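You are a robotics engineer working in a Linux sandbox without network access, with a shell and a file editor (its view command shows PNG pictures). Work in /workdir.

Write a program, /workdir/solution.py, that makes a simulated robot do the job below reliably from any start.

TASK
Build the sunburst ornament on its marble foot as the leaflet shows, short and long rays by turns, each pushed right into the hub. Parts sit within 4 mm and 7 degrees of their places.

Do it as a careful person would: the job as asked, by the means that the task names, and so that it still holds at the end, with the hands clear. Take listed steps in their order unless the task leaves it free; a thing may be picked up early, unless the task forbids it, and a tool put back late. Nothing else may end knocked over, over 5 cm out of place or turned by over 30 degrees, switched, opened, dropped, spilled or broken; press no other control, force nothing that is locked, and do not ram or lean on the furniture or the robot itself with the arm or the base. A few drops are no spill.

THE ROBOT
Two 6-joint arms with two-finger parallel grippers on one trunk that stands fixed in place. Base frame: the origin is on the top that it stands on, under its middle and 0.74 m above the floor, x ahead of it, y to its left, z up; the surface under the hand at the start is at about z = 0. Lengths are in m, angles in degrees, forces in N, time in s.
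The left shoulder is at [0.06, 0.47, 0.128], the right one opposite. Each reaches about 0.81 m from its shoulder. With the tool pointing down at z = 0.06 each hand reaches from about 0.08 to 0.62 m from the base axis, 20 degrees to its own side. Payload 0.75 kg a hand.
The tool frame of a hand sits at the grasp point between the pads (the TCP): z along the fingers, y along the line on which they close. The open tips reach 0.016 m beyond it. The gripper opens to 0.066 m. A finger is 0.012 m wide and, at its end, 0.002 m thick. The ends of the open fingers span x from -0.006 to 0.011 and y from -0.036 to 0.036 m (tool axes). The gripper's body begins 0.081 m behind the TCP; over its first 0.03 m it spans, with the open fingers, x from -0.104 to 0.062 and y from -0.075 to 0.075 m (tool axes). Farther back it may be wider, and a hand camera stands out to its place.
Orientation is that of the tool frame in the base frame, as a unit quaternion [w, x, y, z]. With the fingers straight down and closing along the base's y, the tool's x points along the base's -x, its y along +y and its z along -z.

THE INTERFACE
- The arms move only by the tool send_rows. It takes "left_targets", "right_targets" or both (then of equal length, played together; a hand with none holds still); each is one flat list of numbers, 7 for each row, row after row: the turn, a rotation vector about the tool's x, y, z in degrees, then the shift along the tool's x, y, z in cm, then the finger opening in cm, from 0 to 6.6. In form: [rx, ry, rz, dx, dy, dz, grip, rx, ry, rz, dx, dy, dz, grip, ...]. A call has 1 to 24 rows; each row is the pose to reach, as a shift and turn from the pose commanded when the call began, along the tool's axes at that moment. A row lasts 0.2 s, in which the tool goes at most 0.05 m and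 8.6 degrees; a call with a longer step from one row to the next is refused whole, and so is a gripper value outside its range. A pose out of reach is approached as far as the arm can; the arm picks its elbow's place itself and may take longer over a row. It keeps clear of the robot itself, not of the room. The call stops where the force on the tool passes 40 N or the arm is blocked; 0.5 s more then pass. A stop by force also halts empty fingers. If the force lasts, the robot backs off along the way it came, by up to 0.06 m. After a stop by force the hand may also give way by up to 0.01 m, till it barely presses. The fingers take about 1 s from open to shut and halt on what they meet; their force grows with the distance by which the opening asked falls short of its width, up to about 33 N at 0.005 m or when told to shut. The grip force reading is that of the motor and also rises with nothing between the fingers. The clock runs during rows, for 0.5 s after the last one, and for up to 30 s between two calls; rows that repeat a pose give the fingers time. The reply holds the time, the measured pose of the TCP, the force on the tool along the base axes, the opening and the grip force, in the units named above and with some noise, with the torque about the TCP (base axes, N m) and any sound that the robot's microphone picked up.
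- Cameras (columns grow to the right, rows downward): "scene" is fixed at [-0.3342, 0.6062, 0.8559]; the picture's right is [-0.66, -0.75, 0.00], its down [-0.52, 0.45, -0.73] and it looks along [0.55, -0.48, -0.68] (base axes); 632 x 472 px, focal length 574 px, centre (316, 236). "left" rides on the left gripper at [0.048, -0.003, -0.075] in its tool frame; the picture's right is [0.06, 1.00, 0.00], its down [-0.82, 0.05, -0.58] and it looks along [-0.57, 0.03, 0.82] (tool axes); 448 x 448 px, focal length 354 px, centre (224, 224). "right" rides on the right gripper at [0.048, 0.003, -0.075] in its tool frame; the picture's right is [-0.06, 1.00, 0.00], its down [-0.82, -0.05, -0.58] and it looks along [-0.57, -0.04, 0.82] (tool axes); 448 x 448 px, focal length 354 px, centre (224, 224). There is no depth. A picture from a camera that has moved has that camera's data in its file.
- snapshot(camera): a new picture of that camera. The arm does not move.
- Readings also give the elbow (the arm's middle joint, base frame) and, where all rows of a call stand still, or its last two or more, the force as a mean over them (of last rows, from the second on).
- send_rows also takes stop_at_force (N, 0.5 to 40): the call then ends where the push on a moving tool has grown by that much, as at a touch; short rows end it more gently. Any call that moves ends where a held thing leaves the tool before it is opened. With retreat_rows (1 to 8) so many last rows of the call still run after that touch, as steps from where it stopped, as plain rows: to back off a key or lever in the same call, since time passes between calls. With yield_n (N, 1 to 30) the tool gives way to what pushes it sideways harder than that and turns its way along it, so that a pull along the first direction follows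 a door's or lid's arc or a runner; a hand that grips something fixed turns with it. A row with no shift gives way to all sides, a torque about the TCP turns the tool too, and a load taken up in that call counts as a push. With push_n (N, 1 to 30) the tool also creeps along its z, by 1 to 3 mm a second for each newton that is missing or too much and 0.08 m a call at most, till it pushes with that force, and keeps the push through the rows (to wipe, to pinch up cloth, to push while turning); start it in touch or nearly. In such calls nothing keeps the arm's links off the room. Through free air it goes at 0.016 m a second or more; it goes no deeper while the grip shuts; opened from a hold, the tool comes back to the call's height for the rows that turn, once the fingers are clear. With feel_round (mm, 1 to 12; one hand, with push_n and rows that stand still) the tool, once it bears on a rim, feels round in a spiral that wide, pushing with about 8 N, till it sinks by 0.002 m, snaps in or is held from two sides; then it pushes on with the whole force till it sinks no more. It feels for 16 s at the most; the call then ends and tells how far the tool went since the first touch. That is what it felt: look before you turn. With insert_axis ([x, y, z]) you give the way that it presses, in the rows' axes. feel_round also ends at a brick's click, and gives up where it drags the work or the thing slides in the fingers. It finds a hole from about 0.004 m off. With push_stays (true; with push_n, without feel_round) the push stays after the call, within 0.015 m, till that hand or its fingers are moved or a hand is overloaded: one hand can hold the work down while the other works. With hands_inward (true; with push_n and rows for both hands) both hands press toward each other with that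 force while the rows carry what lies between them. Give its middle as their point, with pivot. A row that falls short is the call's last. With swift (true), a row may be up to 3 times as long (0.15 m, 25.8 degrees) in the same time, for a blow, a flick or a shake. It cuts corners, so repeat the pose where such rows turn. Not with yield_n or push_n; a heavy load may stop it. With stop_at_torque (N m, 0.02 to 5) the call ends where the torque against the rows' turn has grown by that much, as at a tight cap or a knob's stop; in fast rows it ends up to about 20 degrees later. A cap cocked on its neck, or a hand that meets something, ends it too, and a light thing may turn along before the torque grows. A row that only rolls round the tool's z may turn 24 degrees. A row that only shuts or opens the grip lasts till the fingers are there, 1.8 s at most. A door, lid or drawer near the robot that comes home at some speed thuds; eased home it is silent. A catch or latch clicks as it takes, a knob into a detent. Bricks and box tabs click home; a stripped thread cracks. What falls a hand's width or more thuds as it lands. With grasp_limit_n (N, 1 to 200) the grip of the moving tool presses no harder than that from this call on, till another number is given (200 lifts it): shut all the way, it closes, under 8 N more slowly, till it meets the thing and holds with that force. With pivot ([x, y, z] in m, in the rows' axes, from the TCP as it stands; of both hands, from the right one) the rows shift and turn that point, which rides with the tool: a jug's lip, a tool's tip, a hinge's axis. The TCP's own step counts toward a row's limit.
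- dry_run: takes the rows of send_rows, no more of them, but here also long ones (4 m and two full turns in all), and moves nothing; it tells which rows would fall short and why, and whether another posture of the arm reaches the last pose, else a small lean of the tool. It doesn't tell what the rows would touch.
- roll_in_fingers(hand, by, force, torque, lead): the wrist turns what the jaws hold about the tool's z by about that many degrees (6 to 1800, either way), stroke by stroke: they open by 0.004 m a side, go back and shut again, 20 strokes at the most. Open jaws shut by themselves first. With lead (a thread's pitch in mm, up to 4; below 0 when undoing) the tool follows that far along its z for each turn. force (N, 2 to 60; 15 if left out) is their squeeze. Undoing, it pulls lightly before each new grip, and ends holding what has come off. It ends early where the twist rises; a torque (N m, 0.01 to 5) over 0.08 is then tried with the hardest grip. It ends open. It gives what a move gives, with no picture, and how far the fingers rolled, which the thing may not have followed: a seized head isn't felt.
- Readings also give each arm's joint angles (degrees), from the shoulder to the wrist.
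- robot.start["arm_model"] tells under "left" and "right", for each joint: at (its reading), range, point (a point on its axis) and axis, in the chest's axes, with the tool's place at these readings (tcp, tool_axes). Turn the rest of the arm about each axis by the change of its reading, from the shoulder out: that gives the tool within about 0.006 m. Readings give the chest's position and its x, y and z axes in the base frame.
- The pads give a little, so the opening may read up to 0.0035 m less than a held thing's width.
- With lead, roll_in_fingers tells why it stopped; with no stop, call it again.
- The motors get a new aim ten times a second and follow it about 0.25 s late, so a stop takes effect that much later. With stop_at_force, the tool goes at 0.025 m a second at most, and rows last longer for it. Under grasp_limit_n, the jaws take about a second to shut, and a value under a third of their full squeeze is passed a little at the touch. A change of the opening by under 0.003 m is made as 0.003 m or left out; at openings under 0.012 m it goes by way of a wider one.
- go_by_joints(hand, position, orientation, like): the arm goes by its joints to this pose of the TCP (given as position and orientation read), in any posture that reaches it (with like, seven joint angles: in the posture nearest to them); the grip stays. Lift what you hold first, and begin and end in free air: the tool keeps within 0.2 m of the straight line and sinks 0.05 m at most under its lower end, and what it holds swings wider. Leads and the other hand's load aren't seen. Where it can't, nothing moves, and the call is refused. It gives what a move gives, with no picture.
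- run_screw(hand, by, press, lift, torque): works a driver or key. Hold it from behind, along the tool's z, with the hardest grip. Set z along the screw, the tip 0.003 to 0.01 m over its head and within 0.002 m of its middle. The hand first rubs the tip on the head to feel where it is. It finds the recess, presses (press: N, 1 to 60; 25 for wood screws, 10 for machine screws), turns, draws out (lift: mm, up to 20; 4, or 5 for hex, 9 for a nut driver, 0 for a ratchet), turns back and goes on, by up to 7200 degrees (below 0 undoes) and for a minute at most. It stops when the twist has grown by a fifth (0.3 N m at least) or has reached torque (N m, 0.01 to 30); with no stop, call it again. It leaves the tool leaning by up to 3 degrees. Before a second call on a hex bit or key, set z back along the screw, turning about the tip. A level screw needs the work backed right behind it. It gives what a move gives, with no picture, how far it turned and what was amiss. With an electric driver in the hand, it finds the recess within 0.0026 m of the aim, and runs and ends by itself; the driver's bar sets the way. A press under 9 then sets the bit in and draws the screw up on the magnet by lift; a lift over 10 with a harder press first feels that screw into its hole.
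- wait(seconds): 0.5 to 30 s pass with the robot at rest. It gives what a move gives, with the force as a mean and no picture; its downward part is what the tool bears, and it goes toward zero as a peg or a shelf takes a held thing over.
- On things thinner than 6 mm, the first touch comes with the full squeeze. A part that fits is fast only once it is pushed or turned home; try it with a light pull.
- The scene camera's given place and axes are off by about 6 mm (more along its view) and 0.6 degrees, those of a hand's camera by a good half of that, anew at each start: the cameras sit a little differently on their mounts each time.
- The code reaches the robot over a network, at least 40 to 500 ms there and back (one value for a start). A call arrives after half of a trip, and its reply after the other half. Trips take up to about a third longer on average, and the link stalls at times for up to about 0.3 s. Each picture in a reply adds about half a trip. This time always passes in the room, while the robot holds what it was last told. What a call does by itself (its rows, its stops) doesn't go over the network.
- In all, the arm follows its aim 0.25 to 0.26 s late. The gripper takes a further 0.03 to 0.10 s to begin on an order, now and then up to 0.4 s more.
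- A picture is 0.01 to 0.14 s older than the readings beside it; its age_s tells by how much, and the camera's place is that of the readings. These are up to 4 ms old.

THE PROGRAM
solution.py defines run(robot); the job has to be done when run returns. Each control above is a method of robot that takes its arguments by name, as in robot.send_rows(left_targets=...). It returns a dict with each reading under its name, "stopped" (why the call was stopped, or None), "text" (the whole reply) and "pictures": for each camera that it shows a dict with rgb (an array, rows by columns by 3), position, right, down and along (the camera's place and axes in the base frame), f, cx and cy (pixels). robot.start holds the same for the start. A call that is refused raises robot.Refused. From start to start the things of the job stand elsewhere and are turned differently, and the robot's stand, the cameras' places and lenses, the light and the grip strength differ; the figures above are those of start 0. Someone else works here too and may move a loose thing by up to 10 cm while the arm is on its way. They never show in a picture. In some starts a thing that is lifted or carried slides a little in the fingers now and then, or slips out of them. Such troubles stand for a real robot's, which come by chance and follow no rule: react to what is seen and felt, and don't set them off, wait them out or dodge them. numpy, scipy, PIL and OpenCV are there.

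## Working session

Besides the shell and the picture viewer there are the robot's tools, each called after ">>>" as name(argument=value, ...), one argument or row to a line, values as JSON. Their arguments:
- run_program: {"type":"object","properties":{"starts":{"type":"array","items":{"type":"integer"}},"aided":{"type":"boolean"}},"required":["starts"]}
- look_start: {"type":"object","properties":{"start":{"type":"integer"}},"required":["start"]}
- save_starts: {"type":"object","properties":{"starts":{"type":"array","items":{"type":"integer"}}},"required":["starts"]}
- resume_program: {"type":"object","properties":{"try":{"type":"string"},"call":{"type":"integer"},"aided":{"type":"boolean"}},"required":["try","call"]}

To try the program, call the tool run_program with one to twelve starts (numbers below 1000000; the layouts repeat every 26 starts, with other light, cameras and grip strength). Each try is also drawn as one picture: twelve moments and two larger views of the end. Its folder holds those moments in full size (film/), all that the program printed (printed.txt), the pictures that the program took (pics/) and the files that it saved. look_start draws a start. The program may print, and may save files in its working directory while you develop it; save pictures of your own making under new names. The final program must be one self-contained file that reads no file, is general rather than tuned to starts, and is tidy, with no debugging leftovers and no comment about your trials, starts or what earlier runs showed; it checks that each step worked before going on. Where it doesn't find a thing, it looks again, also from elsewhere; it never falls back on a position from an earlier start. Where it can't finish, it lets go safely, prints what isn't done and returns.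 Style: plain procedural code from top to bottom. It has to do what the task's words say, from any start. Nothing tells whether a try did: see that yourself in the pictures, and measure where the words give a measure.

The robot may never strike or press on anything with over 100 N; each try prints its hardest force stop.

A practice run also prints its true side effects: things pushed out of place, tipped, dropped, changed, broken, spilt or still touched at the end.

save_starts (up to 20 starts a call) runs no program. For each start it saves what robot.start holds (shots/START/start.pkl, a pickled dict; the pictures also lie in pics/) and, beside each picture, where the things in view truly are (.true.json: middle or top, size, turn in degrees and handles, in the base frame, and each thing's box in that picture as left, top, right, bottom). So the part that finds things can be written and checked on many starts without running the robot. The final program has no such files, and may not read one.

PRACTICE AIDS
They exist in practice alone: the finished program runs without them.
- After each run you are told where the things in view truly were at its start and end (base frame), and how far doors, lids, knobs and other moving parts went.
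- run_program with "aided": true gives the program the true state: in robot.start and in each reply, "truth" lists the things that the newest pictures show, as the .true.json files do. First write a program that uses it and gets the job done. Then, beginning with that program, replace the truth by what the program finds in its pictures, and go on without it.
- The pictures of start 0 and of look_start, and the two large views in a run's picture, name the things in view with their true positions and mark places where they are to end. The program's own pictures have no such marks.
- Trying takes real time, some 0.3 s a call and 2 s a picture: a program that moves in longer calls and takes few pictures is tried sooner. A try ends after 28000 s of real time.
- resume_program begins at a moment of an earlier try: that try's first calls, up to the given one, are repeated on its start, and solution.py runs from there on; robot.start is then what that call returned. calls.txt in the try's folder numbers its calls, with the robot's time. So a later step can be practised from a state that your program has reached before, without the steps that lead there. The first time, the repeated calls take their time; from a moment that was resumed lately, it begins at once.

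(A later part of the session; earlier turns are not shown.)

```bash
cd /workdir && cat src/p1_shapes.py
```

```text
"""Builds the sunburst ornament: two beads and the hub on the foot's post, then the rays.

The hand cameras fit the parts' known outlines; the same fits calibrate both arms as the
job goes on. Every move is planned in joint space against a model of the bench.
"""
from contextlib import suppress
from types import SimpleNamespace

import cv2
import numpy as np
from scipy.sparse.csgraph import dijkstra
from scipy.spatial import ConvexHull
from scipy.spatial.transform import Rotation

MM, DEG = 0.001, np.pi / 180
X, Y, Z = np.eye(3)
HANDS = ("left", "right")
SIDE = {"left": 1, "right": -1}
OTHER = {"left": "right", "right": "left"}
rng = np.random.default_rng(0)


class Failed(Exception):
    """A step did not work; the message says which."""


# ---------------------------------------------------------------- poses (4 x 4, stackable)

def shift(offset):
    offset = np.asarray(offset, float)
    pose = np.tile(np.eye(4), offset.shape[:-1] + (1, 1))
    pose[..., :3, 3] = offset
    return pose


def turn(axis, angle):
    """A turn about the x, y or z axis (0, 1, 2)."""
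    pose = np.tile(np.eye(4), np.shape(angle) + (1, 1))
    i, j = (axis + 1) % 3, (axis + 2) % 3
    pose[..., i, i] = pose[..., j, j] = np.cos(angle)
    pose[..., j, i] = np.sin(angle)
    pose[..., i, j] = -np.sin(angle)
    return pose


def inverse(pose):
    out = pose.copy()
    out[..., :3, :3] = np.swapaxes(pose[..., :3, :3], -1, -2)
    out[..., :3, 3:] = -out[..., :3, :3] @ pose[..., :3, 3:]
    return out


def carry(pose, points):
    return points @ np.swapaxes(pose[..., :3, :3], -1, -2) + pose[..., None, :3, 3]


def from_twist(twist):
    """The pose for a rotation vector followed by a shift."""
    pose = shift(twist[..., 3:])
    pose[..., :3, :3] = Rotation.from_rotvec(twist[..., :3]).as_matrix()
    return pose


def to_twist(pose):
    return np.concatenate([Rotation.from_matrix(pose[..., :3, :3]).as_rotvec(), pose[..., :3, 3]], -1)


def adjoint(pose):
    """Takes a small twist from the pose's own axes to its parent's."""
    rot = pose[:3, :3]
    return np.block([[rot, np.zeros((3, 3))], [np.cross(pose[:3, 3], rot.T).T, rot]])


def unit(v):
    return v / (np.linalg.norm(v, axis=-1, keepdims=True) + 1e-12)


def aimed(origin, z_axis, x_hint):
    """Poses at origin with the given z axis, and x as near to the hint as can be."""
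    z_axis = unit(z_axis)
    y_axis = unit(np.cross(z_axis, x_hint))
    pose = shift(origin)
    pose[..., :3, :3] = np.stack([np.cross(y_axis, z_axis), y_axis, z_axis], -1)
    return pose


# ---------------------------------------------------------------- the arms

UPPER_ARM, FOREARM, WRIST_TO_TCP = np.array([0.0596, 0, 0.3]), 0.3, 0.1997
JOINT_AXES = (2, 1, 1, 0, 1, 0)
SHOULDER = {hand: shift([0.06, 0.47 * SIDE[hand], 0.128]) for hand in HANDS}
CAMERA = {hand: turn(2, -3.465 * DEG * SIDE[hand]) @ shift([0.048, 0, -0.075])
          @ turn(1, -35.13 * DEG) @ turn(2, 90 * DEG) for hand in HANDS}
# The robot stops its first joint short of its own base; the wrist is kept bent one way.
JOINT_LOW = {"left": np.array([-76.2, -48, 40, -170, 14, -170]) * DEG,
             "right": np.array([-60, -48, 40, -170, 14, -170]) * DEG}
JOINT_HIGH = {"left": np.array([60, 67, 172, 170, 122, 170]) * DEG,
              "right": np.array([76.2, 67, 172, 170, 122, 170]) * DEG}


def link_poses(shoulder, q):
    """The pose after each of the six joints, and last the tool's."""
    offsets = (0 * X, 0 * X, UPPER_ARM, FOREARM * X, 0 * X, 0 * X)
    angles = q - 90 * DEG * np.eye(6)[2]
    poses = [shoulder]
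    for k in range(6):
        poses.append(poses[-1] @ shift(offsets[k]) @ turn(JOINT_AXES[k], angles[..., k]))
    return poses[1:] + [poses[-1] @ shift(WRIST_TO_TCP * X) @ turn(1, 90 * DEG)]


def joint_angles(shoulder, tool):
    """The joint angles that give these tool poses, NaN where they are too far away."""
    tool = inverse(shoulder) @ tool
    x, y, z = np.moveaxis(tool[..., :3, 3] - WRIST_TO_TCP * tool[..., :3, 2], -1, 0)
    out, upper = np.hypot(x, y), np.linalg.norm(UPPER_ARM)
    far = np.hypot(out, z)
    cosine = (upper ** 2 + far ** 2 - FOREARM ** 2) / (2 * upper * far)
    rise = np.arctan2(z, out) + np.arccos(np.where(np.abs(cosine) < 1, cosine, np.nan))
    waist, lean = np.arctan2(y, x), np.arctan2(UPPER_ARM[2], UPPER_ARM[0]) - rise
    pitch = -np.arctan2(z - upper * np.sin(rise), out - upper * np.cos(rise))
    wrist = inverse(turn(2, waist) @ turn(1, pitch)) @ tool @ turn(1, -90 * DEG)
    return np.stack([waist, lean, pitch - lean + 90 * DEG,
                     np.arctan2(wrist[..., 1, 0], -wrist[..., 2, 0]),
                     np.arccos(np.clip(wrist[..., 0, 0], -1, 1)),
                     np.arctan2(wrist[..., 0, 1], wrist[..., 0, 2])], -1)


def joint_twists(shoulder, q):
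    """Columns: the twist of the tool, in its own axes, for each joint."""
    poses = link_poses(shoulder, q)
    return np.stack([adjoint(inverse(poses[6]) @ poses[k])[:, JOINT_AXES[k]] for k in range(6)], 1)


# ---------------------------------------------------------------- solids and outlines

def solid(points):
    """A convex body as its bounding planes, with a ball that holds it."""
    planes = np.unique(ConvexHull(points).equations.round(6), axis=0)
    centre = (points.min(0) + points.max(0)) / 2
    return planes, centre, np.linalg.norm(points - centre, axis=1).max()


def placed(pose, body):
    planes, centre, reach = body
    return planes @ inverse(pose), pose[:3, :3] @ centre + pose[:3, 3], reach


def corners(low, high):
    return np.array([[x, y, z] for x in (low[0], high[0]) for y in (low[1], high[1]) for z in (low[2], high[2])])


def spun(profile, sides=12):
    """Points of a profile of (radius, height) turned about z."""
    angles = np.arange(sides) * 2 * np.pi / sides
    return np.array([[r * np.cos(a), r * np.sin(a), z] for r, z in profile for a in angles])


def balls_along(start, end, radius):
    """A row of balls (x, y, z, radius) that covers a rod."""
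    count = 1 + int(np.ceil(np.linalg.norm(np.subtract(end, start)) / (1.1 * radius)))
    return np.column_stack([np.linspace(start, end, count), np.full(count, radius)])


def edge(start, end, step, weight):
    """Outline rows (point, direction, weight) along a straight edge."""
    count = max(1, int(np.linalg.norm(end - start) / step))
    along = (np.arange(count)[:, None] + 0.5) / count
    return np.column_stack([start + along * (end - start), np.tile([*unit(end - start), weight], (count, 1))])


def ring(radius, height, step, weight=1.0):
    count = max(10, int(2 * np.pi * radius / step))
    angles = np.arange(count) * 2 * np.pi / count
    cos, sin, one = np.cos(angles), np.sin(angles), np.ones(count)
    return np.column_stack([radius * cos, radius * sin, height * one, -sin, cos, 0 * one, weight * one])


def moved(pose, rows):
    return np.column_stack([carry(pose, rows[:, :3]), rows[:, 3:6] @ pose[:3, :3].T, rows[:, 6]])


def box_outline(eye, box, step, crease=0.3):
    """The edges of a box that show from the eye, without the shaded ones at its bottom."""
    facing = [eye < box[0], eye > box[1]]
    rows = [np.zeros((0, 7))]
    for a, i, j in np.ndindex(3, 2, 2):
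        b, c = (a + 1) % 3, (a + 2) % 3
        start, end = box[0].copy(), box[1].copy()
        start[[b, c]] = end[[b, c]] = box[i, b], box[j, c]
        faces = int(facing[i][b]) + int(facing[j][c])
        if faces and end[2] > box[0, 2]:
            rows.append(edge(start, end, step, 1.0 if faces == 1 else crease))
    return np.vstack(rows)


def spun_outline(eye, profile, step, crease=0.3):
    """The outline of a convex profile turned about z."""
    normals = unit(np.diff(profile, axis=0)[:, ::-1] * [1, -1])
    off_axis, bearing = np.hypot(*eye[:2]) + 1e-9, np.arctan2(eye[1], eye[0])
    rows = [np.zeros((0, 7))]
    for k in range(1, len(normals)):
        circle = ring(*profile[k], step)
        outward = circle[:, :2] @ eye[:2] / profile[k, 0] - profile[k, 0]
        faces = sum(n[0] * outward + n[1] * (eye[2] - profile[k, 1]) > 0 for n in normals[k - 1:k + 1])
        sharp = normals[k - 1] @ normals[k] < 0.75
        circle[:, 6] = (faces == 1) + (faces == 2) * sharp * crease
        rows.append(circle)
    for (r0, z0), (r1, z1), normal in zip(profile, profile[1:], normals):
        cosine = (r0 - normal[1] * (eye[2] - z0) / normal[0]) / off_axis if normal[0] > 0.05 else 2
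        for side in (-1, 1) if abs(cosine) < 1 else ():
            out = turn(2, bearing + side * np.arccos(cosine))[:3, 0]
            rows.append(edge(r0 * out + z0 * Z, r1 * out + z1 * Z, step, 1.0))
    return np.vstack(rows)


# ---------------------------------------------------------------- the kit

FOOT_BOX = np.array([[-70, -45, 2], [70, 45, 31.6]]) * MM
POST_BOX = np.array([[-4, -3, 31.6], [4, 3, 103.6]]) * MM
POST_TOP, FOOT_TOP = 105 * MM, 32 * MM
BLOCKS = {"hub holder": np.array([[-45, -40, 0], [45, 40, 22.1]]) * MM,
          "ray holder": np.array([[-90.2, -50.2, 0], [90.2, 50.2, 28.5]]) * MM}
BEADS = {"large bead": (19.2 * MM, 15.9 * MM), "small bead": (14 * MM, 10.6 * MM)}  # radius, half height
BORE = 5.4 * MM
HUB_RADIUS, HUB_HALF, HUB_FLAT, HUB_GLASS = 42 * MM, 9 * MM, 40 * MM, 31.4 * MM
HUB_PROFILE = np.array([[0, -9], [40, -9], [42, -7], [42, 7], [40, 9], [0, 9]]) * MM
HUB_ON_HOLDER = shift([0, 0, 62.5 * MM])
SOCKET_PITCH, SOCKET_RADIUS, SOCKET_DEPTH = 24 * DEG, 3.35 * MM, 22 * MM
RAY_LENGTH = {"short ray": 80 * MM, "long ray": 115 * MM}
RAY_RADIUS, HEAD_LENGTH = 2.9 * MM, 28.7 * MM
HEAD_PROFILE = np.array([[2.9, -28.7], [6.4, -22], [6.4, -8], [3, 0], [0, 0]]) * MM
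RAY_SLOTS = {"short ray": [np.array([x, -26, 8.8]) * MM for x in (-66, -22, 22, 66)],
             "long ray": [np.array([x, 26, 8.8]) * MM for x in (-44, 0, 44)]}
LEAFLET_FACE = np.array([[-210, -97, 0], [210, -97, 0], [210, 53, 265], [-210, 53, 265]]) * MM


def kind_of(name):
    return name.rstrip(" 0123456789")


def shaft_profile(kind):
    neck = RAY_LENGTH[kind] - HEAD_LENGTH
    return np.array([[0, 0], [RAY_RADIUS - 0.8 * MM, 0], [RAY_RADIUS, 0.8 * MM], [RAY_RADIUS, neck]])


def outline(kind, eye):
    """The edges that a thing shows to an eye, both in its own axes. A ray's origin is its tip."""
    step = 0.009 * max(np.linalg.norm(eye), 0.1)
    if kind == "foot":
        rows = [box_outline(eye, FOOT_BOX, step), box_outline(eye, POST_BOX, step, 0)]
    elif kind in BLOCKS:
        rows = [box_outline(eye, BLOCKS[kind], step)]
    elif kind == "leaflet":
        rows = [edge(LEAFLET_FACE[k - 1], LEAFLET_FACE[k], 2 * step, 1.0) for k in range(4)]
    elif kind in BEADS:
        radius, half = BEADS[kind]
        far = np.linalg.norm(eye)
        rim = ring(radius * np.sqrt(1 - (radius / far) ** 2), radius ** 2 / far, step)
        rim = moved(aimed(0 * Z, eye, np.array([0.6, 0.7, 0.4])), rim)
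        rows = [rim[np.abs(rim[:, 2]) < half - MM]]
        if abs(eye[2]) > half + 0.2 * far:
            rows.append(ring(BORE, np.sign(eye[2]) * half, 0.6 * step))
    elif kind == "hub":
        upright = turn(0, 90 * DEG)
        rim = moved(upright, spun_outline(eye @ upright[:3, :3], HUB_PROFILE, step, 0.15))
        rows = [rim[rim[:, 2] > 3 * MM - HUB_FLAT]]
        if abs(eye[1]) > 0.3 * np.linalg.norm(eye):
            rows.append(moved(upright, ring(HUB_GLASS, -np.sign(eye[1]) * (HUB_HALF + 0.2 * MM), step)))
        for socket in turn(1, np.arange(-3, 4) * SOCKET_PITCH):
            if unit(eye - HUB_RADIUS * socket[:3, 2]) @ socket[:3, 2] > 0.7:
                rows.append(moved(socket, ring(SOCKET_RADIUS, HUB_RADIUS - MM, 0.7 * step)))
    else:
        rows = [spun_outline(eye, HEAD_PROFILE + [0, RAY_LENGTH[kind]], step),
                spun_outline(eye, shaft_profile(kind), step, 0)]
    rows = np.vstack(rows)
    return rows[rows[:, 6] > 0]


def bead_profile(radius, half):
    return [(np.sqrt(radius ** 2 - z ** 2), z) for z in np.linspace(-half, half, 5)]


def hub_points():
    points = carry(turn(0, 90 * DEG), spun(HUB_PROFILE[1:-1], 24))
    return np.maximum(points, [-1, -1, -HUB_FLAT])


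SOLIDS = {
    "foot": [solid(corners(*FOOT_BOX)), solid(corners(POST_BOX[0], POST_BOX[1] + 1.4 * MM * Z))],
    "hub holder": [solid(corners(*BLOCKS["hub holder"])), solid(corners([-0.004, -0.003, 0], [0.004, 0.003, 0.038]))],
    "ray holder": [solid(corners(*BLOCKS["ray holder"]))],
    "leaflet": [solid(np.vstack([LEAFLET_FACE, LEAFLET_FACE[:2] * [1, -1, 1]]))],
    "hub": [solid(hub_points())],
    **{kind: [solid(spun(bead_profile(*BEADS[kind])))] for kind in BEADS},
    **{kind: [solid(spun(HEAD_PROFILE[:-1] + [0, length], 8)), solid(spun(shaft_profile(kind)[1:], 8))]
       for kind, length in RAY_LENGTH.items()},
}
BALLS = {
    "hub": np.vstack([balls_along(0.033 * out, -0.033 * out, HUB_HALF + MM)
                      for out in turn(1, np.arange(8) * np.pi / 8)[:, :3, 0]]),
    **{kind: np.array([[0, 0, 0, BEADS[kind][0]]]) for kind in BEADS},
    **{kind: np.vstack([balls_along(0.004 * Z, (length - HEAD_LENGTH) * Z, 0.004),
                        balls_along((length - 0.022) * Z, (length - 0.007) * Z, 0.007)])
       for kind, length in RAY_LENGTH.items()},
}


# ---------------------------------------------------------------- the robot's shape

WIDE_OPEN = 66 * MM
PAD_X = 3 * MM  # the fingers' middle lies this far along the tool's x
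FINGER_LEVELS = np.array([[17, 4.8, 1.5], [-48, 29, 21], [-72, 21, 22]]) * MM  # z, half width, thickness
HAND_BOXES = np.array([[[-20, -76, -98], [38, 76, -72]], [[-38, -20, -135], [16, 20, -85]],
                       [[-115, -23, -138], [-60, 23, -94]], [[-62, -15, -133], [-38, 15, -112]]]) * MM
CAMERA_BALL = np.array([[55, 0, -82, 12]]) * MM
HAND_BODIES = [solid(corners(*box)) for box in HAND_BOXES] + [solid(corners([0.04, -0.012, -0.094], [0.067, 0.012, -0.07]))]
LINKS = [(1, (0, 0, 0), (0, 0, 0.3), 0.04), (2, (0, 0, 0), (0.3, 0, 0), 0.04),  # joint, from, to, radius
         (4, (-0.02, 0, 0), (0.085, 0, 0), 0.04)]


def finger_points(opening, side):
    return np.array([[PAD_X + across * half, side * (opening / 2 + out * thick), z]
                     for z, half, thick in FINGER_LEVELS for across in (-1, 1) for out in (0, 1)])


def hand_balls(opening):
    """Balls that fill the gripper, in tool axes; those of its body are a little too large."""
    rows = [CAMERA_BALL + [0, 0, 0, 2 * MM], balls_along([-0.011, 0, -0.115], [0, 0, -0.2], 0.034)]
    rows += [balls_along([x, -0.066, -0.085], [x, 0.066, -0.085], 0.018) for x in (-0.009, 0.009, 0.027)]
    rows += [balls_along([-0.098, y, -0.111], [-0.05, y, -0.125], 0.022) for y in (-0.008, 0.008)]
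    for z in np.array([15.5, 13, 10, 6, 1, -5, -13, -23, -35, -48, -62]) * MM:
        half, thick = (np.interp(-z, -FINGER_LEVELS[:, 0], FINGER_LEVELS[:, k]) for k in (1, 2))
        radius = max(0.58 * thick, 1.6 * MM)
        for y in np.array([-1, 1]) * (opening + thick) / 2:
            count = int(np.ceil(min(half / radius, 3))) + 1
            rows.append([[PAD_X + x, y, z, radius] for x in np.linspace(-1, 1, count) * (half - 0.8 * radius)])
    return np.vstack(rows)


def rod(start, end, radius):
    length = np.linalg.norm(np.subtract(end, start))
    pose = aimed(np.array(start), np.subtract(end, start), np.array([0.3, 0.9, 0.1]))
    sides = [[np.cos(a), np.sin(a), 0, -0.95 * radius] for a in np.arange(8) * np.pi / 4]
    planes = np.array(sides + [[0, 0, -1, 0], [0, 0, 1, -length]])
    return placed(pose, (planes, length / 2 * Z, np.hypot(length / 2, radius)))


def fixtures():
    """The bench top, the mast between the arms and the arms' bases."""
    bodies = [solid(corners([-1, -1, -0.1], [1, 1, -0.003])), rod([0, 0, 0], [0, 0, 0.1], 0.052),
              rod([-0.01, 0, 0.1], [-0.15, 0, 0.6], 0.03)]
    for hand in HANDS:
        ground = shift(SHOULDER[hand][:3, 3] * [1, 1, 0])
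        plate = np.vstack([spun([(0.11, 0), (0.11, 0.02), (0.062, 0.08)]), corners([-0.2, -0.055, 0], [0, 0.055, 0.06])])
        bodies += [placed(ground, solid(plate)), placed(ground, solid(spun([(0.075, 0), (0.075, 0.16)])))]
    return bodies


FIXTURES = fixtures()
```

```bash
cd /workdir && cat src/p2_vision.py
```

```text
# ---------------------------------------------------------------- what is known
# Every frame has a pose in its parent's axes (the bench, a hand or another thing) and six rows
# in one shared covariance. The rows of a hand are the errors of its six joint readings.

RAYS = [f"{kind} {k}" for kind in RAY_SLOTS for k in range(len(RAY_SLOTS[kind]))]
THINGS = ["foot", *BLOCKS, "leaflet", *BEADS, "hub", *RAYS]
FRAMES = [*HANDS, "left base", "right base", "left camera", "right camera", *THINGS]
ROWS = {name: slice(6 * k, 6 * k + 6) for k, name in enumerate(FRAMES)}
covariance = np.zeros((6 * len(FRAMES), 6 * len(FRAMES)))
poses, parents = {}, {}
lost = set()  # things that are not where they were last seen
arms = {hand: SimpleNamespace(error=np.zeros(6)) for hand in HANDS}


def spread(tilt, yaw, across, along):
    """A covariance from degrees about x and y, about z, and millimetres across and along z."""
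    return np.diag(np.array([tilt * DEG, tilt * DEG, yaw * DEG, across * MM, across * MM, along * MM]) ** 2)


def doubt_afresh(name, block):
    covariance[ROWS[name]] = covariance[:, ROWS[name]] = 0
    covariance[ROWS[name], ROWS[name]] = block


def doubt_more(name, block):
    covariance[ROWS[name], ROWS[name]] += block


def note(name, parent, pose, block):
    poses[name], parents[name] = pose, parent
    doubt_afresh(name, block)


def doubt_arms():
    for hand in HANDS:
        doubt_afresh(hand, np.diag(np.array([0.8, 0.8, 0.8, 2.2, 2.2, 2.2]) * DEG) ** 2)
        doubt_afresh(hand + " base", spread(0.25, 0.25, 3, 1.5))
        doubt_afresh(hand + " camera", spread(0.35, 0.35, 1.2, 3))


def joints(hand):
    """The true joint angles."""
    return arms[hand].read + arms[hand].error


def tool_at(hand, q):
    return link_poses(poses[hand + " base"], q)[6]


def where(name):
    if name is None:
        return np.eye(4)
    return tool_at(name, joints(name)) if name in HANDS else where(parents[name]) @ poses[name]


def leverage(name):
    """How a frame moves, in its own axes, with each row of the covariance."""
    if name is None:
        return np.zeros((6, len(covariance)))
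    parent = name + " base" if name in HANDS else parents[name]
    rows = adjoint(inverse(where(name)) @ where(parent)) @ leverage(parent)
    rows[:, ROWS[name]] += joint_twists(where(parent), joints(name)) if name in HANDS else np.eye(6)
    return rows


def relative(name, other):
    """The pose of one frame in the axes of another, and its leverage."""
    pose = inverse(where(other)) @ where(name)
    return pose, leverage(name) - adjoint(inverse(pose)) @ leverage(other)


def hand_over(name, parent):
    """Lets a thing ride with another parent from now on."""
    pose, rows = relative(name, parent)
    change = np.eye(len(covariance))
    change[ROWS[name]] = rows
    covariance[:] = change @ covariance @ change.T
    poses[name], parents[name] = pose, parent


def reframe(name, symmetry):
    """Gives a thing other axes, in which it looks the same."""
    change = np.eye(len(covariance))
    change[ROWS[name], ROWS[name]] = adjoint(inverse(symmetry))
    covariance[:] = change @ covariance @ change.T
    poses[name] = poses[name] @ symmetry


def learn(rows, misfit, noise):
    """A Kalman update with a measurement that is linear in the rows."""
    gain = np.linalg.solve(rows @ covariance @ rows.T + noise, rows @ covariance).T
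    keep = np.eye(len(covariance)) - gain @ rows
    covariance[:] = keep @ covariance @ keep.T + gain @ noise @ gain.T
    step = gain @ misfit
    for hand in HANDS:
        arms[hand].error = arms[hand].error + step[ROWS[hand]]
    for name in poses:
        poses[name] = poses[name] @ from_twist(step[ROWS[name]])


def found_things():
    return [name for name in THINGS if name in poses]


def bearers(name):
    """A thing and, in turn, the things that bear it."""
    return [name] + bearers(parents.get(name)) if name in THINGS else []


def borne_by(parent):
    return [name for name in found_things() if parents[name] == parent]


def missing(name):
    return name not in poses or not lost.isdisjoint(bearers(name))


def thing_bodies(names):
    return [placed(where(name), body) for name in names for body in SOLIDS[kind_of(name)]]


def finger_bodies(tool, opening):
    return [placed(tool, solid(finger_points(opening, side))) for side in (-1, 1)]


def hand_bodies(tool, opening):
    return [placed(tool, body) for body in HAND_BODIES] + finger_bodies(tool, opening)


def arm_bodies(hand, q=None):
    frames = link_poses(poses[hand + " base"], joints(hand) if q is None else q)
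    links = [rod(*carry(frames[k], np.array([start, end])), radius) for k, start, end, radius in LINKS]
    return links + hand_bodies(frames[6], arms[hand].opening)


def in_the_way(hand, names):
    """The bodies that may hide these things from a hand's camera, but for that hand's fingers."""
    others = [name for name in THINGS if name not in names and not missing(name)]
    return FIXTURES[1:] + arm_bodies(OTHER[hand]) + thing_bodies(others)


def hiding(hand, names):
    return in_the_way(hand, names) + finger_bodies(where(hand), arms[hand].opening)


# ---------------------------------------------------------------- seeing

def hidden(eye, points, bodies, margin):
    """Which points lie behind or in one of the bodies, these grown by the margin."""
    out = np.zeros(len(points), bool)
    middle = points.mean(0)
    size, sight_line = np.linalg.norm(points - middle, axis=1).max() + abs(margin), middle - eye
    for planes, centre, extent in bodies:
        share = min(max((centre - eye) @ sight_line / (sight_line @ sight_line), 0), 1)
        if np.linalg.norm(centre - eye - share * sight_line) > extent + size:
            continue
        at_eye = planes[:, :3] @ eye + planes[:, 3] - margin
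        at_point = points @ planes[:, :3].T + planes[:, 3] - margin
        crossing = at_eye / (at_eye - at_point + 1e-12)
        enters = np.where(at_eye > 0, np.where(at_point < 0, crossing, 2), 0).max(1)
        leaves = np.where((at_eye <= 0) & (at_point > 0), crossing, 1).min(1)
        out |= enters < leaves
    return out


def pixels(picture, points):
    return points[..., :2] / np.maximum(points[..., 2:], 1e-3) * picture.focal + picture.centre


def in_frame(picture, spots, border):
    return (np.abs(spots - picture.centre) < picture.centre - border).all(-1)


def showing(picture, kind, pose, camera, bodies):
    """The outline rows that show of a thing at this pose in the camera's axes, and their share."""
    eye = inverse(pose)[:3, 3]
    rows = outline(kind, eye)
    rows[:, 6] *= np.linalg.norm(np.cross(rows[:, 3:6], unit(rows[:, :3] - eye)), axis=1) + 0.01
    points = carry(pose, rows[:, :3])
    seen = in_frame(picture, pixels(picture, points), 6) & ~hidden(camera[:3, 3], carry(camera, points), bodies, MM)
    if len(SOLIDS[kind]) > 1:
        seen &= ~hidden(eye, rows[:, :3], SOLIDS[kind], -0.4 * MM)
    return rows[seen], rows[seen, 6].sum() / rows[:, 6].sum()


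def edge_geometry(picture, pose, rows):
    """Pixels of outline rows, their normals, and how far a twist of the thing moves them that way."""
    points, directions = carry(pose, rows[:, :3]), rows[:, 3:6] @ pose[:3, :3].T
    spots = pixels(picture, points)
    normals = unit(pixels(picture, points + 1e-4 * directions) - spots)[:, ::-1] * [1, -1]
    inward = -(normals * points[:, :2]).sum(1) / points[:, 2]
    pull = np.column_stack([normals, inward]) * picture.focal / points[:, 2:] @ pose[:3, :3]
    return spots, normals, np.hstack([np.cross(rows[:, :3], pull), pull])


def edge_strengths(picture, spots, normals, reach):
    """Along each normal, every half pixel: how clearly (0 to 1) an edge runs across it."""
    steps = np.arange(-2 * reach - 1, 2 * reach + 2) / 2
    grid = (spots[:, None] + steps[:, None] * normals[:, None]).astype(np.float32)
    aside = (normals[:, None, ::-1] * [1, -1]).astype(np.float32)
    lines = [cv2.remap(picture.smooth, grid + k * aside, None, cv2.INTER_LINEAR, borderMode=cv2.BORDER_REPLICATE)
             for k in (-1.2, 0, 1.2)]
    mean = sum(lines) / 3
    across = np.linalg.norm(mean[:, 2:] - mean[:, :-2], axis=2)
    along = np.linalg.norm(lines[2] - lines[0], axis=2)[:, 1:-1] / 2.4
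    clear = across ** 2 / (across ** 2 + picture.grain ** 2 + 2 * along ** 2)
    peaks = (across[:, 1:-1] >= across[:, :-2]) & (across[:, 1:-1] > across[:, 2:])
    bend = np.minimum(across[:, :-2] - 2 * across[:, 1:-1] + across[:, 2:], -1e-6)
    places = steps[2:-2] + 0.25 * np.clip((across[:, :-2] - across[:, 2:]) / bend, -2, 2)
    rank = across / (across + 0.3 * cv2.dilate(across, np.ones((1, 13))) + 1e-6) * 1.3
    return places, peaks * (clear * rank)[:, 1:-1]


def best_guesses(picture, pose, rows, prior):
    """A few unlike twists within the prior that put the outline on edges."""
    spots, normals, moves = edge_geometry(picture, pose, rows)
    sway = np.sqrt(np.einsum("ij,jk,ik->i", moves, prior, moves).mean())
    if sway < 0.6:
        return [np.zeros(6)]
    reach = int(min(3 * sway + 4, 60))
    _, strengths = edge_strengths(picture, spots, normals, reach)
    root = np.linalg.cholesky(prior + 1e-14 * np.eye(6))
    tries = rng.normal(size=(1500, 6))
    for blur in np.geomspace(max(sway / 3, 0.8), 0.8, 4):
        field = cv2.GaussianBlur(strengths.astype(np.float32), (0, 1), 2 * blur) * 5 * blur
        offsets = tries @ (moves @ root).T
        columns = np.clip(np.rint(2 * offsets).astype(int) + 2 * reach - 1, 0, field.shape[1] - 1)
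        scores = np.tanh(field)[np.arange(len(rows)), columns] @ rows[:, 6] / rows[:, 6].sum()
        scores -= 0.004 * (tries ** 2).sum(1)
        leaders = []
        while len(leaders) < 6 and scores.max() > -9:
            leaders.append(tries[scores.argmax()])
            scores[np.abs(offsets - offsets[scores.argmax()]).mean(1) < blur] = -9
        local = np.linalg.inv(np.eye(6) + (moves @ root).T @ (moves @ root) / len(rows) / (0.5 * blur) ** 2)
        tries = np.vstack([leaders, *(rng.multivariate_normal(k, local, 200) for k in leaders)])
    return [root @ k for k in leaders[:3]]


def settle(picture, start, twist, rows, prior):
    """Draws the outline onto the nearest edges: the twist, its weight and the share on edges."""
    stiffness = np.linalg.inv(prior + 1e-14 * np.eye(6))
    for slack in (1.5, 1.0, 0.7, 0.5):
        spots, normals, moves = edge_geometry(picture, start @ from_twist(twist), rows)
        places, strengths = edge_strengths(picture, spots, normals, 4)
        merit = strengths / (1 + (places / slack) ** 2 / 2) ** 2
        pick = np.arange(len(rows)), merit.argmax(1)
        weights = rows[:, 6] * merit[pick]
        worth = weights * min(0.3, 16 / rows[:, 6].sum()) / 0.3 ** 2
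        weight = moves.T * worth @ moves
        pull = moves.T * worth @ places[pick]
        measured = weight @ twist + pull
        twist = np.linalg.solve(weight + stiffness, measured)
    return SimpleNamespace(twist=twist, weight=weight, measured=measured,
                           support=weights.sum() / rows[:, 6].sum(), strain=twist @ stiffness @ twist)


def fit(picture, name, prior):
    """The best fit of a thing's outline within the prior; None if too little of it should show."""
    camera, kind = where(picture.hand + " camera"), kind_of(name)
    start, bodies = inverse(camera) @ where(name), hiding(picture.hand, [name])
    rows, share = showing(picture, kind, start, camera, bodies)
    if len(rows) < 12 or share < 0.2:
        return None
    fits = []
    for guess in best_guesses(picture, start, rows, prior):
        rows, share = showing(picture, kind, start @ from_twist(guess), camera, bodies)
        if len(rows) >= 12:
            fits.append(settle(picture, start, guess, rows, prior))
    return max(fits, key=lambda one: one.support - 0.004 * one.strain, default=None)


def model_noise(picture, name):
    """What no fit gets rid of: the readings' noise, and distance judged from a size."""
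    eye = inverse(relative(name, picture.hand + " camera")[0])[:3, 3]
    far, noise = np.linalg.norm(eye), spread(0.6, 0.6, 3, 2) if name == "leaflet" else spread(0.08, 0.08, 0.08, 0.08)
    depth = far * (0.1 * MM + 0.15 * far / picture.focal) / SOLIDS[kind_of(name)][0][2]
    noise[3:, 3:] += depth ** 2 * np.outer(unit(eye), unit(eye)) + (0.0004 * far) ** 2 * np.eye(3)
    return noise


def sight(picture, name, leeway=()):
    """Learns a thing's pose from a picture, and tells what share of its outline was found.

    That is 0 if it was missed and None if it can't show. It is also sought within each further
    leeway, where it must then fit clearly better.
    """
    rows, noise = relative(name, picture.hand + " camera")[1], model_noise(picture, name)
    best, widening, needed = None, 0, 0.42
    for extra in (0, *leeway):
        found = fit(picture, name, rows @ covariance @ rows.T + noise + extra)
        if found is None and needed == 0.42:
            return None
        if found and found.support > needed and found.strain < 20:
            best, widening, needed = found, extra, found.support
        needed += 0.08
        if needed > 0.85:
            break
    if best is None:
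        return 0
    values, vectors = np.linalg.eigh(best.weight)
    roots = np.sqrt(np.maximum(values, 1e-3))
    whiten = roots[:, None] * vectors.T
    doubt_more(name, widening)
    learn(whiten @ rows, vectors.T @ best.measured / roots, np.eye(6) + whiten @ noise @ whiten.T)
    return best.support


def picture_from(hand, data):
    """Prepares a picture: edges are sought in the roots of its colours, things by their tint."""
    smooth = cv2.GaussianBlur(16 * np.sqrt(data["rgb"].astype(np.float32) + 10), (0, 0), 0.7)
    logs = np.log(cv2.GaussianBlur(data["rgb"].astype(np.float32), (0, 0), 1) + 8)
    warmth, light = logs[..., 0] - logs[..., 2], logs.mean(2)
    warmth -= np.percentile(warmth, 12)
    light -= np.median(light[warmth < 0.05])
    tints = np.select([warmth < 0.17, (warmth > 0.55) & (light < -0.12), warmth > 0.55, light > -0.1],
                      [TABLE, BROWN, WOOD, PALE], DULL)
    grain = 1.5 + 2.5 * np.median(np.linalg.norm(np.diff(smooth, axis=0), axis=2))
    return SimpleNamespace(hand=hand, smooth=smooth, tints=tints, grain=grain, focal=data["f"],
                           centre=np.array([data["cx"], data["cy"]]) - 0.5)


# ---------------------------------------------------------------- finding things anew

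TABLE, PALE, WOOD, BROWN, DULL, UNSEEN = range(6)
LOOKS = {  # how well each tint suits a thing's surface, and the bench around it
    "foot": [-1, 1, -0.5, -0.5, 0, 0], "leaflet": [-3, 1, 0, 0, 0.3, 0],
    "hub holder": [-1, -1, 1, 0.6, 0, 0], "ray holder": [-1, -1, 1, 0.6, 0, 0],
    "large bead": [-1, -0.3, 0.5, 1, 0.3, 0], "small bead": [-1, 1, -0.5, -0.5, 0.4, 0],
}
AROUND = [1, -0.2, -0.5, -0.3, 0, 0]
STANDING = list(LOOKS)


def marks(kind):
    """Points on a thing that stands on the bench and points just around it."""
    if kind in BEADS:
        radius = BEADS[kind][0]
        return ring(0.7 * radius, 0, 1)[:, :3], ring(1.3 * radius + 2 * MM, 0, 1)[:, :3]
    grid = np.array([(u, v) for u in np.linspace(-1, 1, 7) for v in np.linspace(-1, 1, 5)])
    border = grid[np.abs(grid).max(1) == 1]
    if kind == "leaflet":
        low, high = LEAFLET_FACE[0], LEAFLET_FACE[2]
        before = [(u * high[0], low[1] - 0.01, 0) for u in np.linspace(-1, 1, 13)]
        beside = [(u * (high[0] + 0.012), low[1] + v, 1.77 * v) for u in (-1, 1) for v in (0, 0.02, 0.04)]
        return (low + high) / 2 + (high - low) * 0.47 * grid[:, [0, 1, 1]], np.array(before + beside)
    half = (FOOT_BOX if kind == "foot" else BLOCKS[kind])[1]
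    return (np.column_stack([grid * (half[:2] - 4 * MM), np.full(len(grid), half[2])]),
            np.column_stack([border * (half[:2] + 14 * MM), np.full(len(border), half[2] / 2)]))


def unexplained(picture, name):
    """The picture's tints, but for what the robot and the other known things cover."""
    camera, size = where(picture.hand + " camera"), picture.tints.shape[::-1]
    grid = np.stack(np.meshgrid(*(np.arange(1.5, each, 4) for each in size)), -1)
    ways = np.dstack([(grid - picture.centre) / picture.focal, np.ones(grid.shape[:2])]) @ camera[:3, :3].T
    bench = camera[:3, 3] + ways * camera[2, 3] / np.maximum(-ways[..., 2:], 0.2)
    covered = hidden(camera[:3, 3], bench.reshape(-1, 3), hiding(picture.hand, [name]), 0).reshape(grid.shape[:2])
    tints = np.where(cv2.resize(covered.astype(np.uint8), size, interpolation=cv2.INTER_NEAREST), UNSEEN, picture.tints)
    tints[0, 0] = UNSEEN
    return tints


def tints_at(picture, tints, points):
    spots = np.rint(pixels(picture, carry(inverse(where(picture.hand + " camera")), points))).astype(int)
    spots[~in_frame(picture, spots, 1)] = 0
    return tints[spots[..., 1], spots[..., 0]]


def likeness(picture, tints, kind, stands):
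    """How much the picture looks like this thing at each of these poses, 1 at best."""
    total = []
    for points, merits in zip(marks(kind), (LOOKS[kind], AROUND)):
        met = tints_at(picture, tints, carry(stands, points))
        total.append(np.array(merits)[met].mean(-1) / np.maximum(0.1 + 0.9 * (met != UNSEEN).mean(-1), 0.5))
    return np.minimum(*total) * 0.6 + 0.2 * sum(total)


def likely_stand(picture, name):
    """The pose on the bench at which the picture looks most like this thing, and how much."""
    kind, tints = kind_of(name), unexplained(picture, name)
    step, height = (0.005, BEADS[kind][1]) if kind in BEADS else (0.016, 0)
    xs, yaws = np.arange(-0.14, 0.5, step), np.arange(-170, 0, 180 if kind in BEADS else 15) * DEG
    if kind == "leaflet":
        xs, yaws = np.arange(0.24, 0.62, step), np.arange(-125, -45, 7) * DEG
    tries = np.stack(np.meshgrid(xs, np.arange(-0.55, 0.62, step), yaws), -1).reshape(-1, 3)
    to_camera = inverse(where(picture.hand + " camera"))
    tries = tries[in_frame(picture, pixels(picture, carry(to_camera, tries * [1, 1, 0])), -60)]
    if len(tries) == 0:
        return np.eye(4), 0
    for scale in (0.5, 0.25, 0):
        stands = shift(tries * [1, 1, 0] + height * Z) @ turn(2, tries[:, 2])
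        scores = likeness(picture, tints, kind, stands)
        leaders = tries[np.argsort(-scores)[:10]]
        tries = (leaders + scale * rng.normal(size=(60, 10, 3)) * [step, step, 0.25]).reshape(-1, 3)
    return stands[scores.argmax()], scores.max()


def stand_upright(name, height):
    """Learns that a thing stands level on the bench."""
    pose = where(name)
    level = aimed(pose[:3, 3] * [1, 1, 0] + height * Z, Z, pose[:3, 0])
    learn(leverage(name)[[0, 1, 5]], to_twist(inverse(pose) @ level)[[0, 1, 5]], np.diag([0.001, 0.001, 1e-4]) ** 2)


def remembered():
    return dict(poses), dict(parents), covariance.copy(), [arms[hand].error for hand in HANDS], set(lost)


def recall(memory):
    for now, then in zip((poses, parents, lost), (memory[0], memory[1], memory[4])):
        now.clear()
        now.update(then)
    covariance[:] = memory[2]
    for hand, error in zip(HANDS, memory[3]):
        arms[hand].error = error


def stock(holder):
    """Notes the parts that come on a holder."""
    if holder == "hub holder":
        note("hub", holder, HUB_ON_HOLDER, spread(1, 2, 0.7, 0.5))
    elif holder == "ray holder":
        for name in RAYS:
            note(name, holder, shift(RAY_SLOTS[kind_of(name)][int(name[-1])]), spread(1.5, 1, 0.5, 0.2))


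def try_stand(picture, name, stand):
    """Supposes that a thing stands like this, and tells how well it and its parts then fit."""
    camera = picture.hand + " camera"
    if name not in poses:
        stock(name)
    note(name, camera, inverse(where(camera)) @ stand, spread(2, 5, 15 if name == "leaflet" else 7, 5))
    lost.discard(name)
    support = sight(picture, name)
    if not support:
        return 0
    hand_over(name, None)
    stand_upright(name, stand[2, 3])
    parts = [share for share in (sight(picture, part) for part in borne_by(name)) if share is not None]
    return (support + np.mean(parts)) / 2 if parts else support


def discover(picture, name):
    """Seeks a thing anywhere on the bench in this picture, and tells how well it fits."""
    stand, score = likely_stand(picture, name)
    if score < 0.5:
        return 0
    turns = {"foot": [0, 180], "hub holder": [0, 90], "ray holder": [0, 180]}.get(name, [0])
    stands = stand @ turn(2, np.radians(turns))
    if name == "foot":
        stands = stands[[np.argmax(stands[:, :3, 0] @ (where(name)[:3, 0] if name in poses else -Y))]]
    before = remembered()
    best, after = 0, before
    for each in stands:
        merit = try_stand(picture, name, each)
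        if merit > max(best, 0.5):
            best, after = merit, remembered()
        recall(before)
    recall(after)
    return best


def leeway_of(name):
    if parents[name] is None:
        return spread(0.05, 3, 3, 0.1), spread(0.05, 8, 10, 0.1)
    return spread(3, 3, 2.5, 4), spread(10, 10, 8, 10)


def take_in(picture, focus=()):
    """Learns from a picture where everything in it stands, and tells what was seen.

    The things in focus are sought with more leeway.
    """
    seen = {}
    for name in THINGS:
        if not missing(name):
            seen[name] = sight(picture, name, leeway_of(name) if name in focus else ())
        if name in STANDING and (missing(name) or parents[name] is None and seen[name] == 0):
            seen[name] = discover(picture, name)
            if not seen[name] and not missing(name):
                bare = tints_at(picture, unexplained(picture, name), carry(where(name), marks(name)[0])) == TABLE
                lost.update([name] if bare.mean() > 0.5 else [])
    return seen
```

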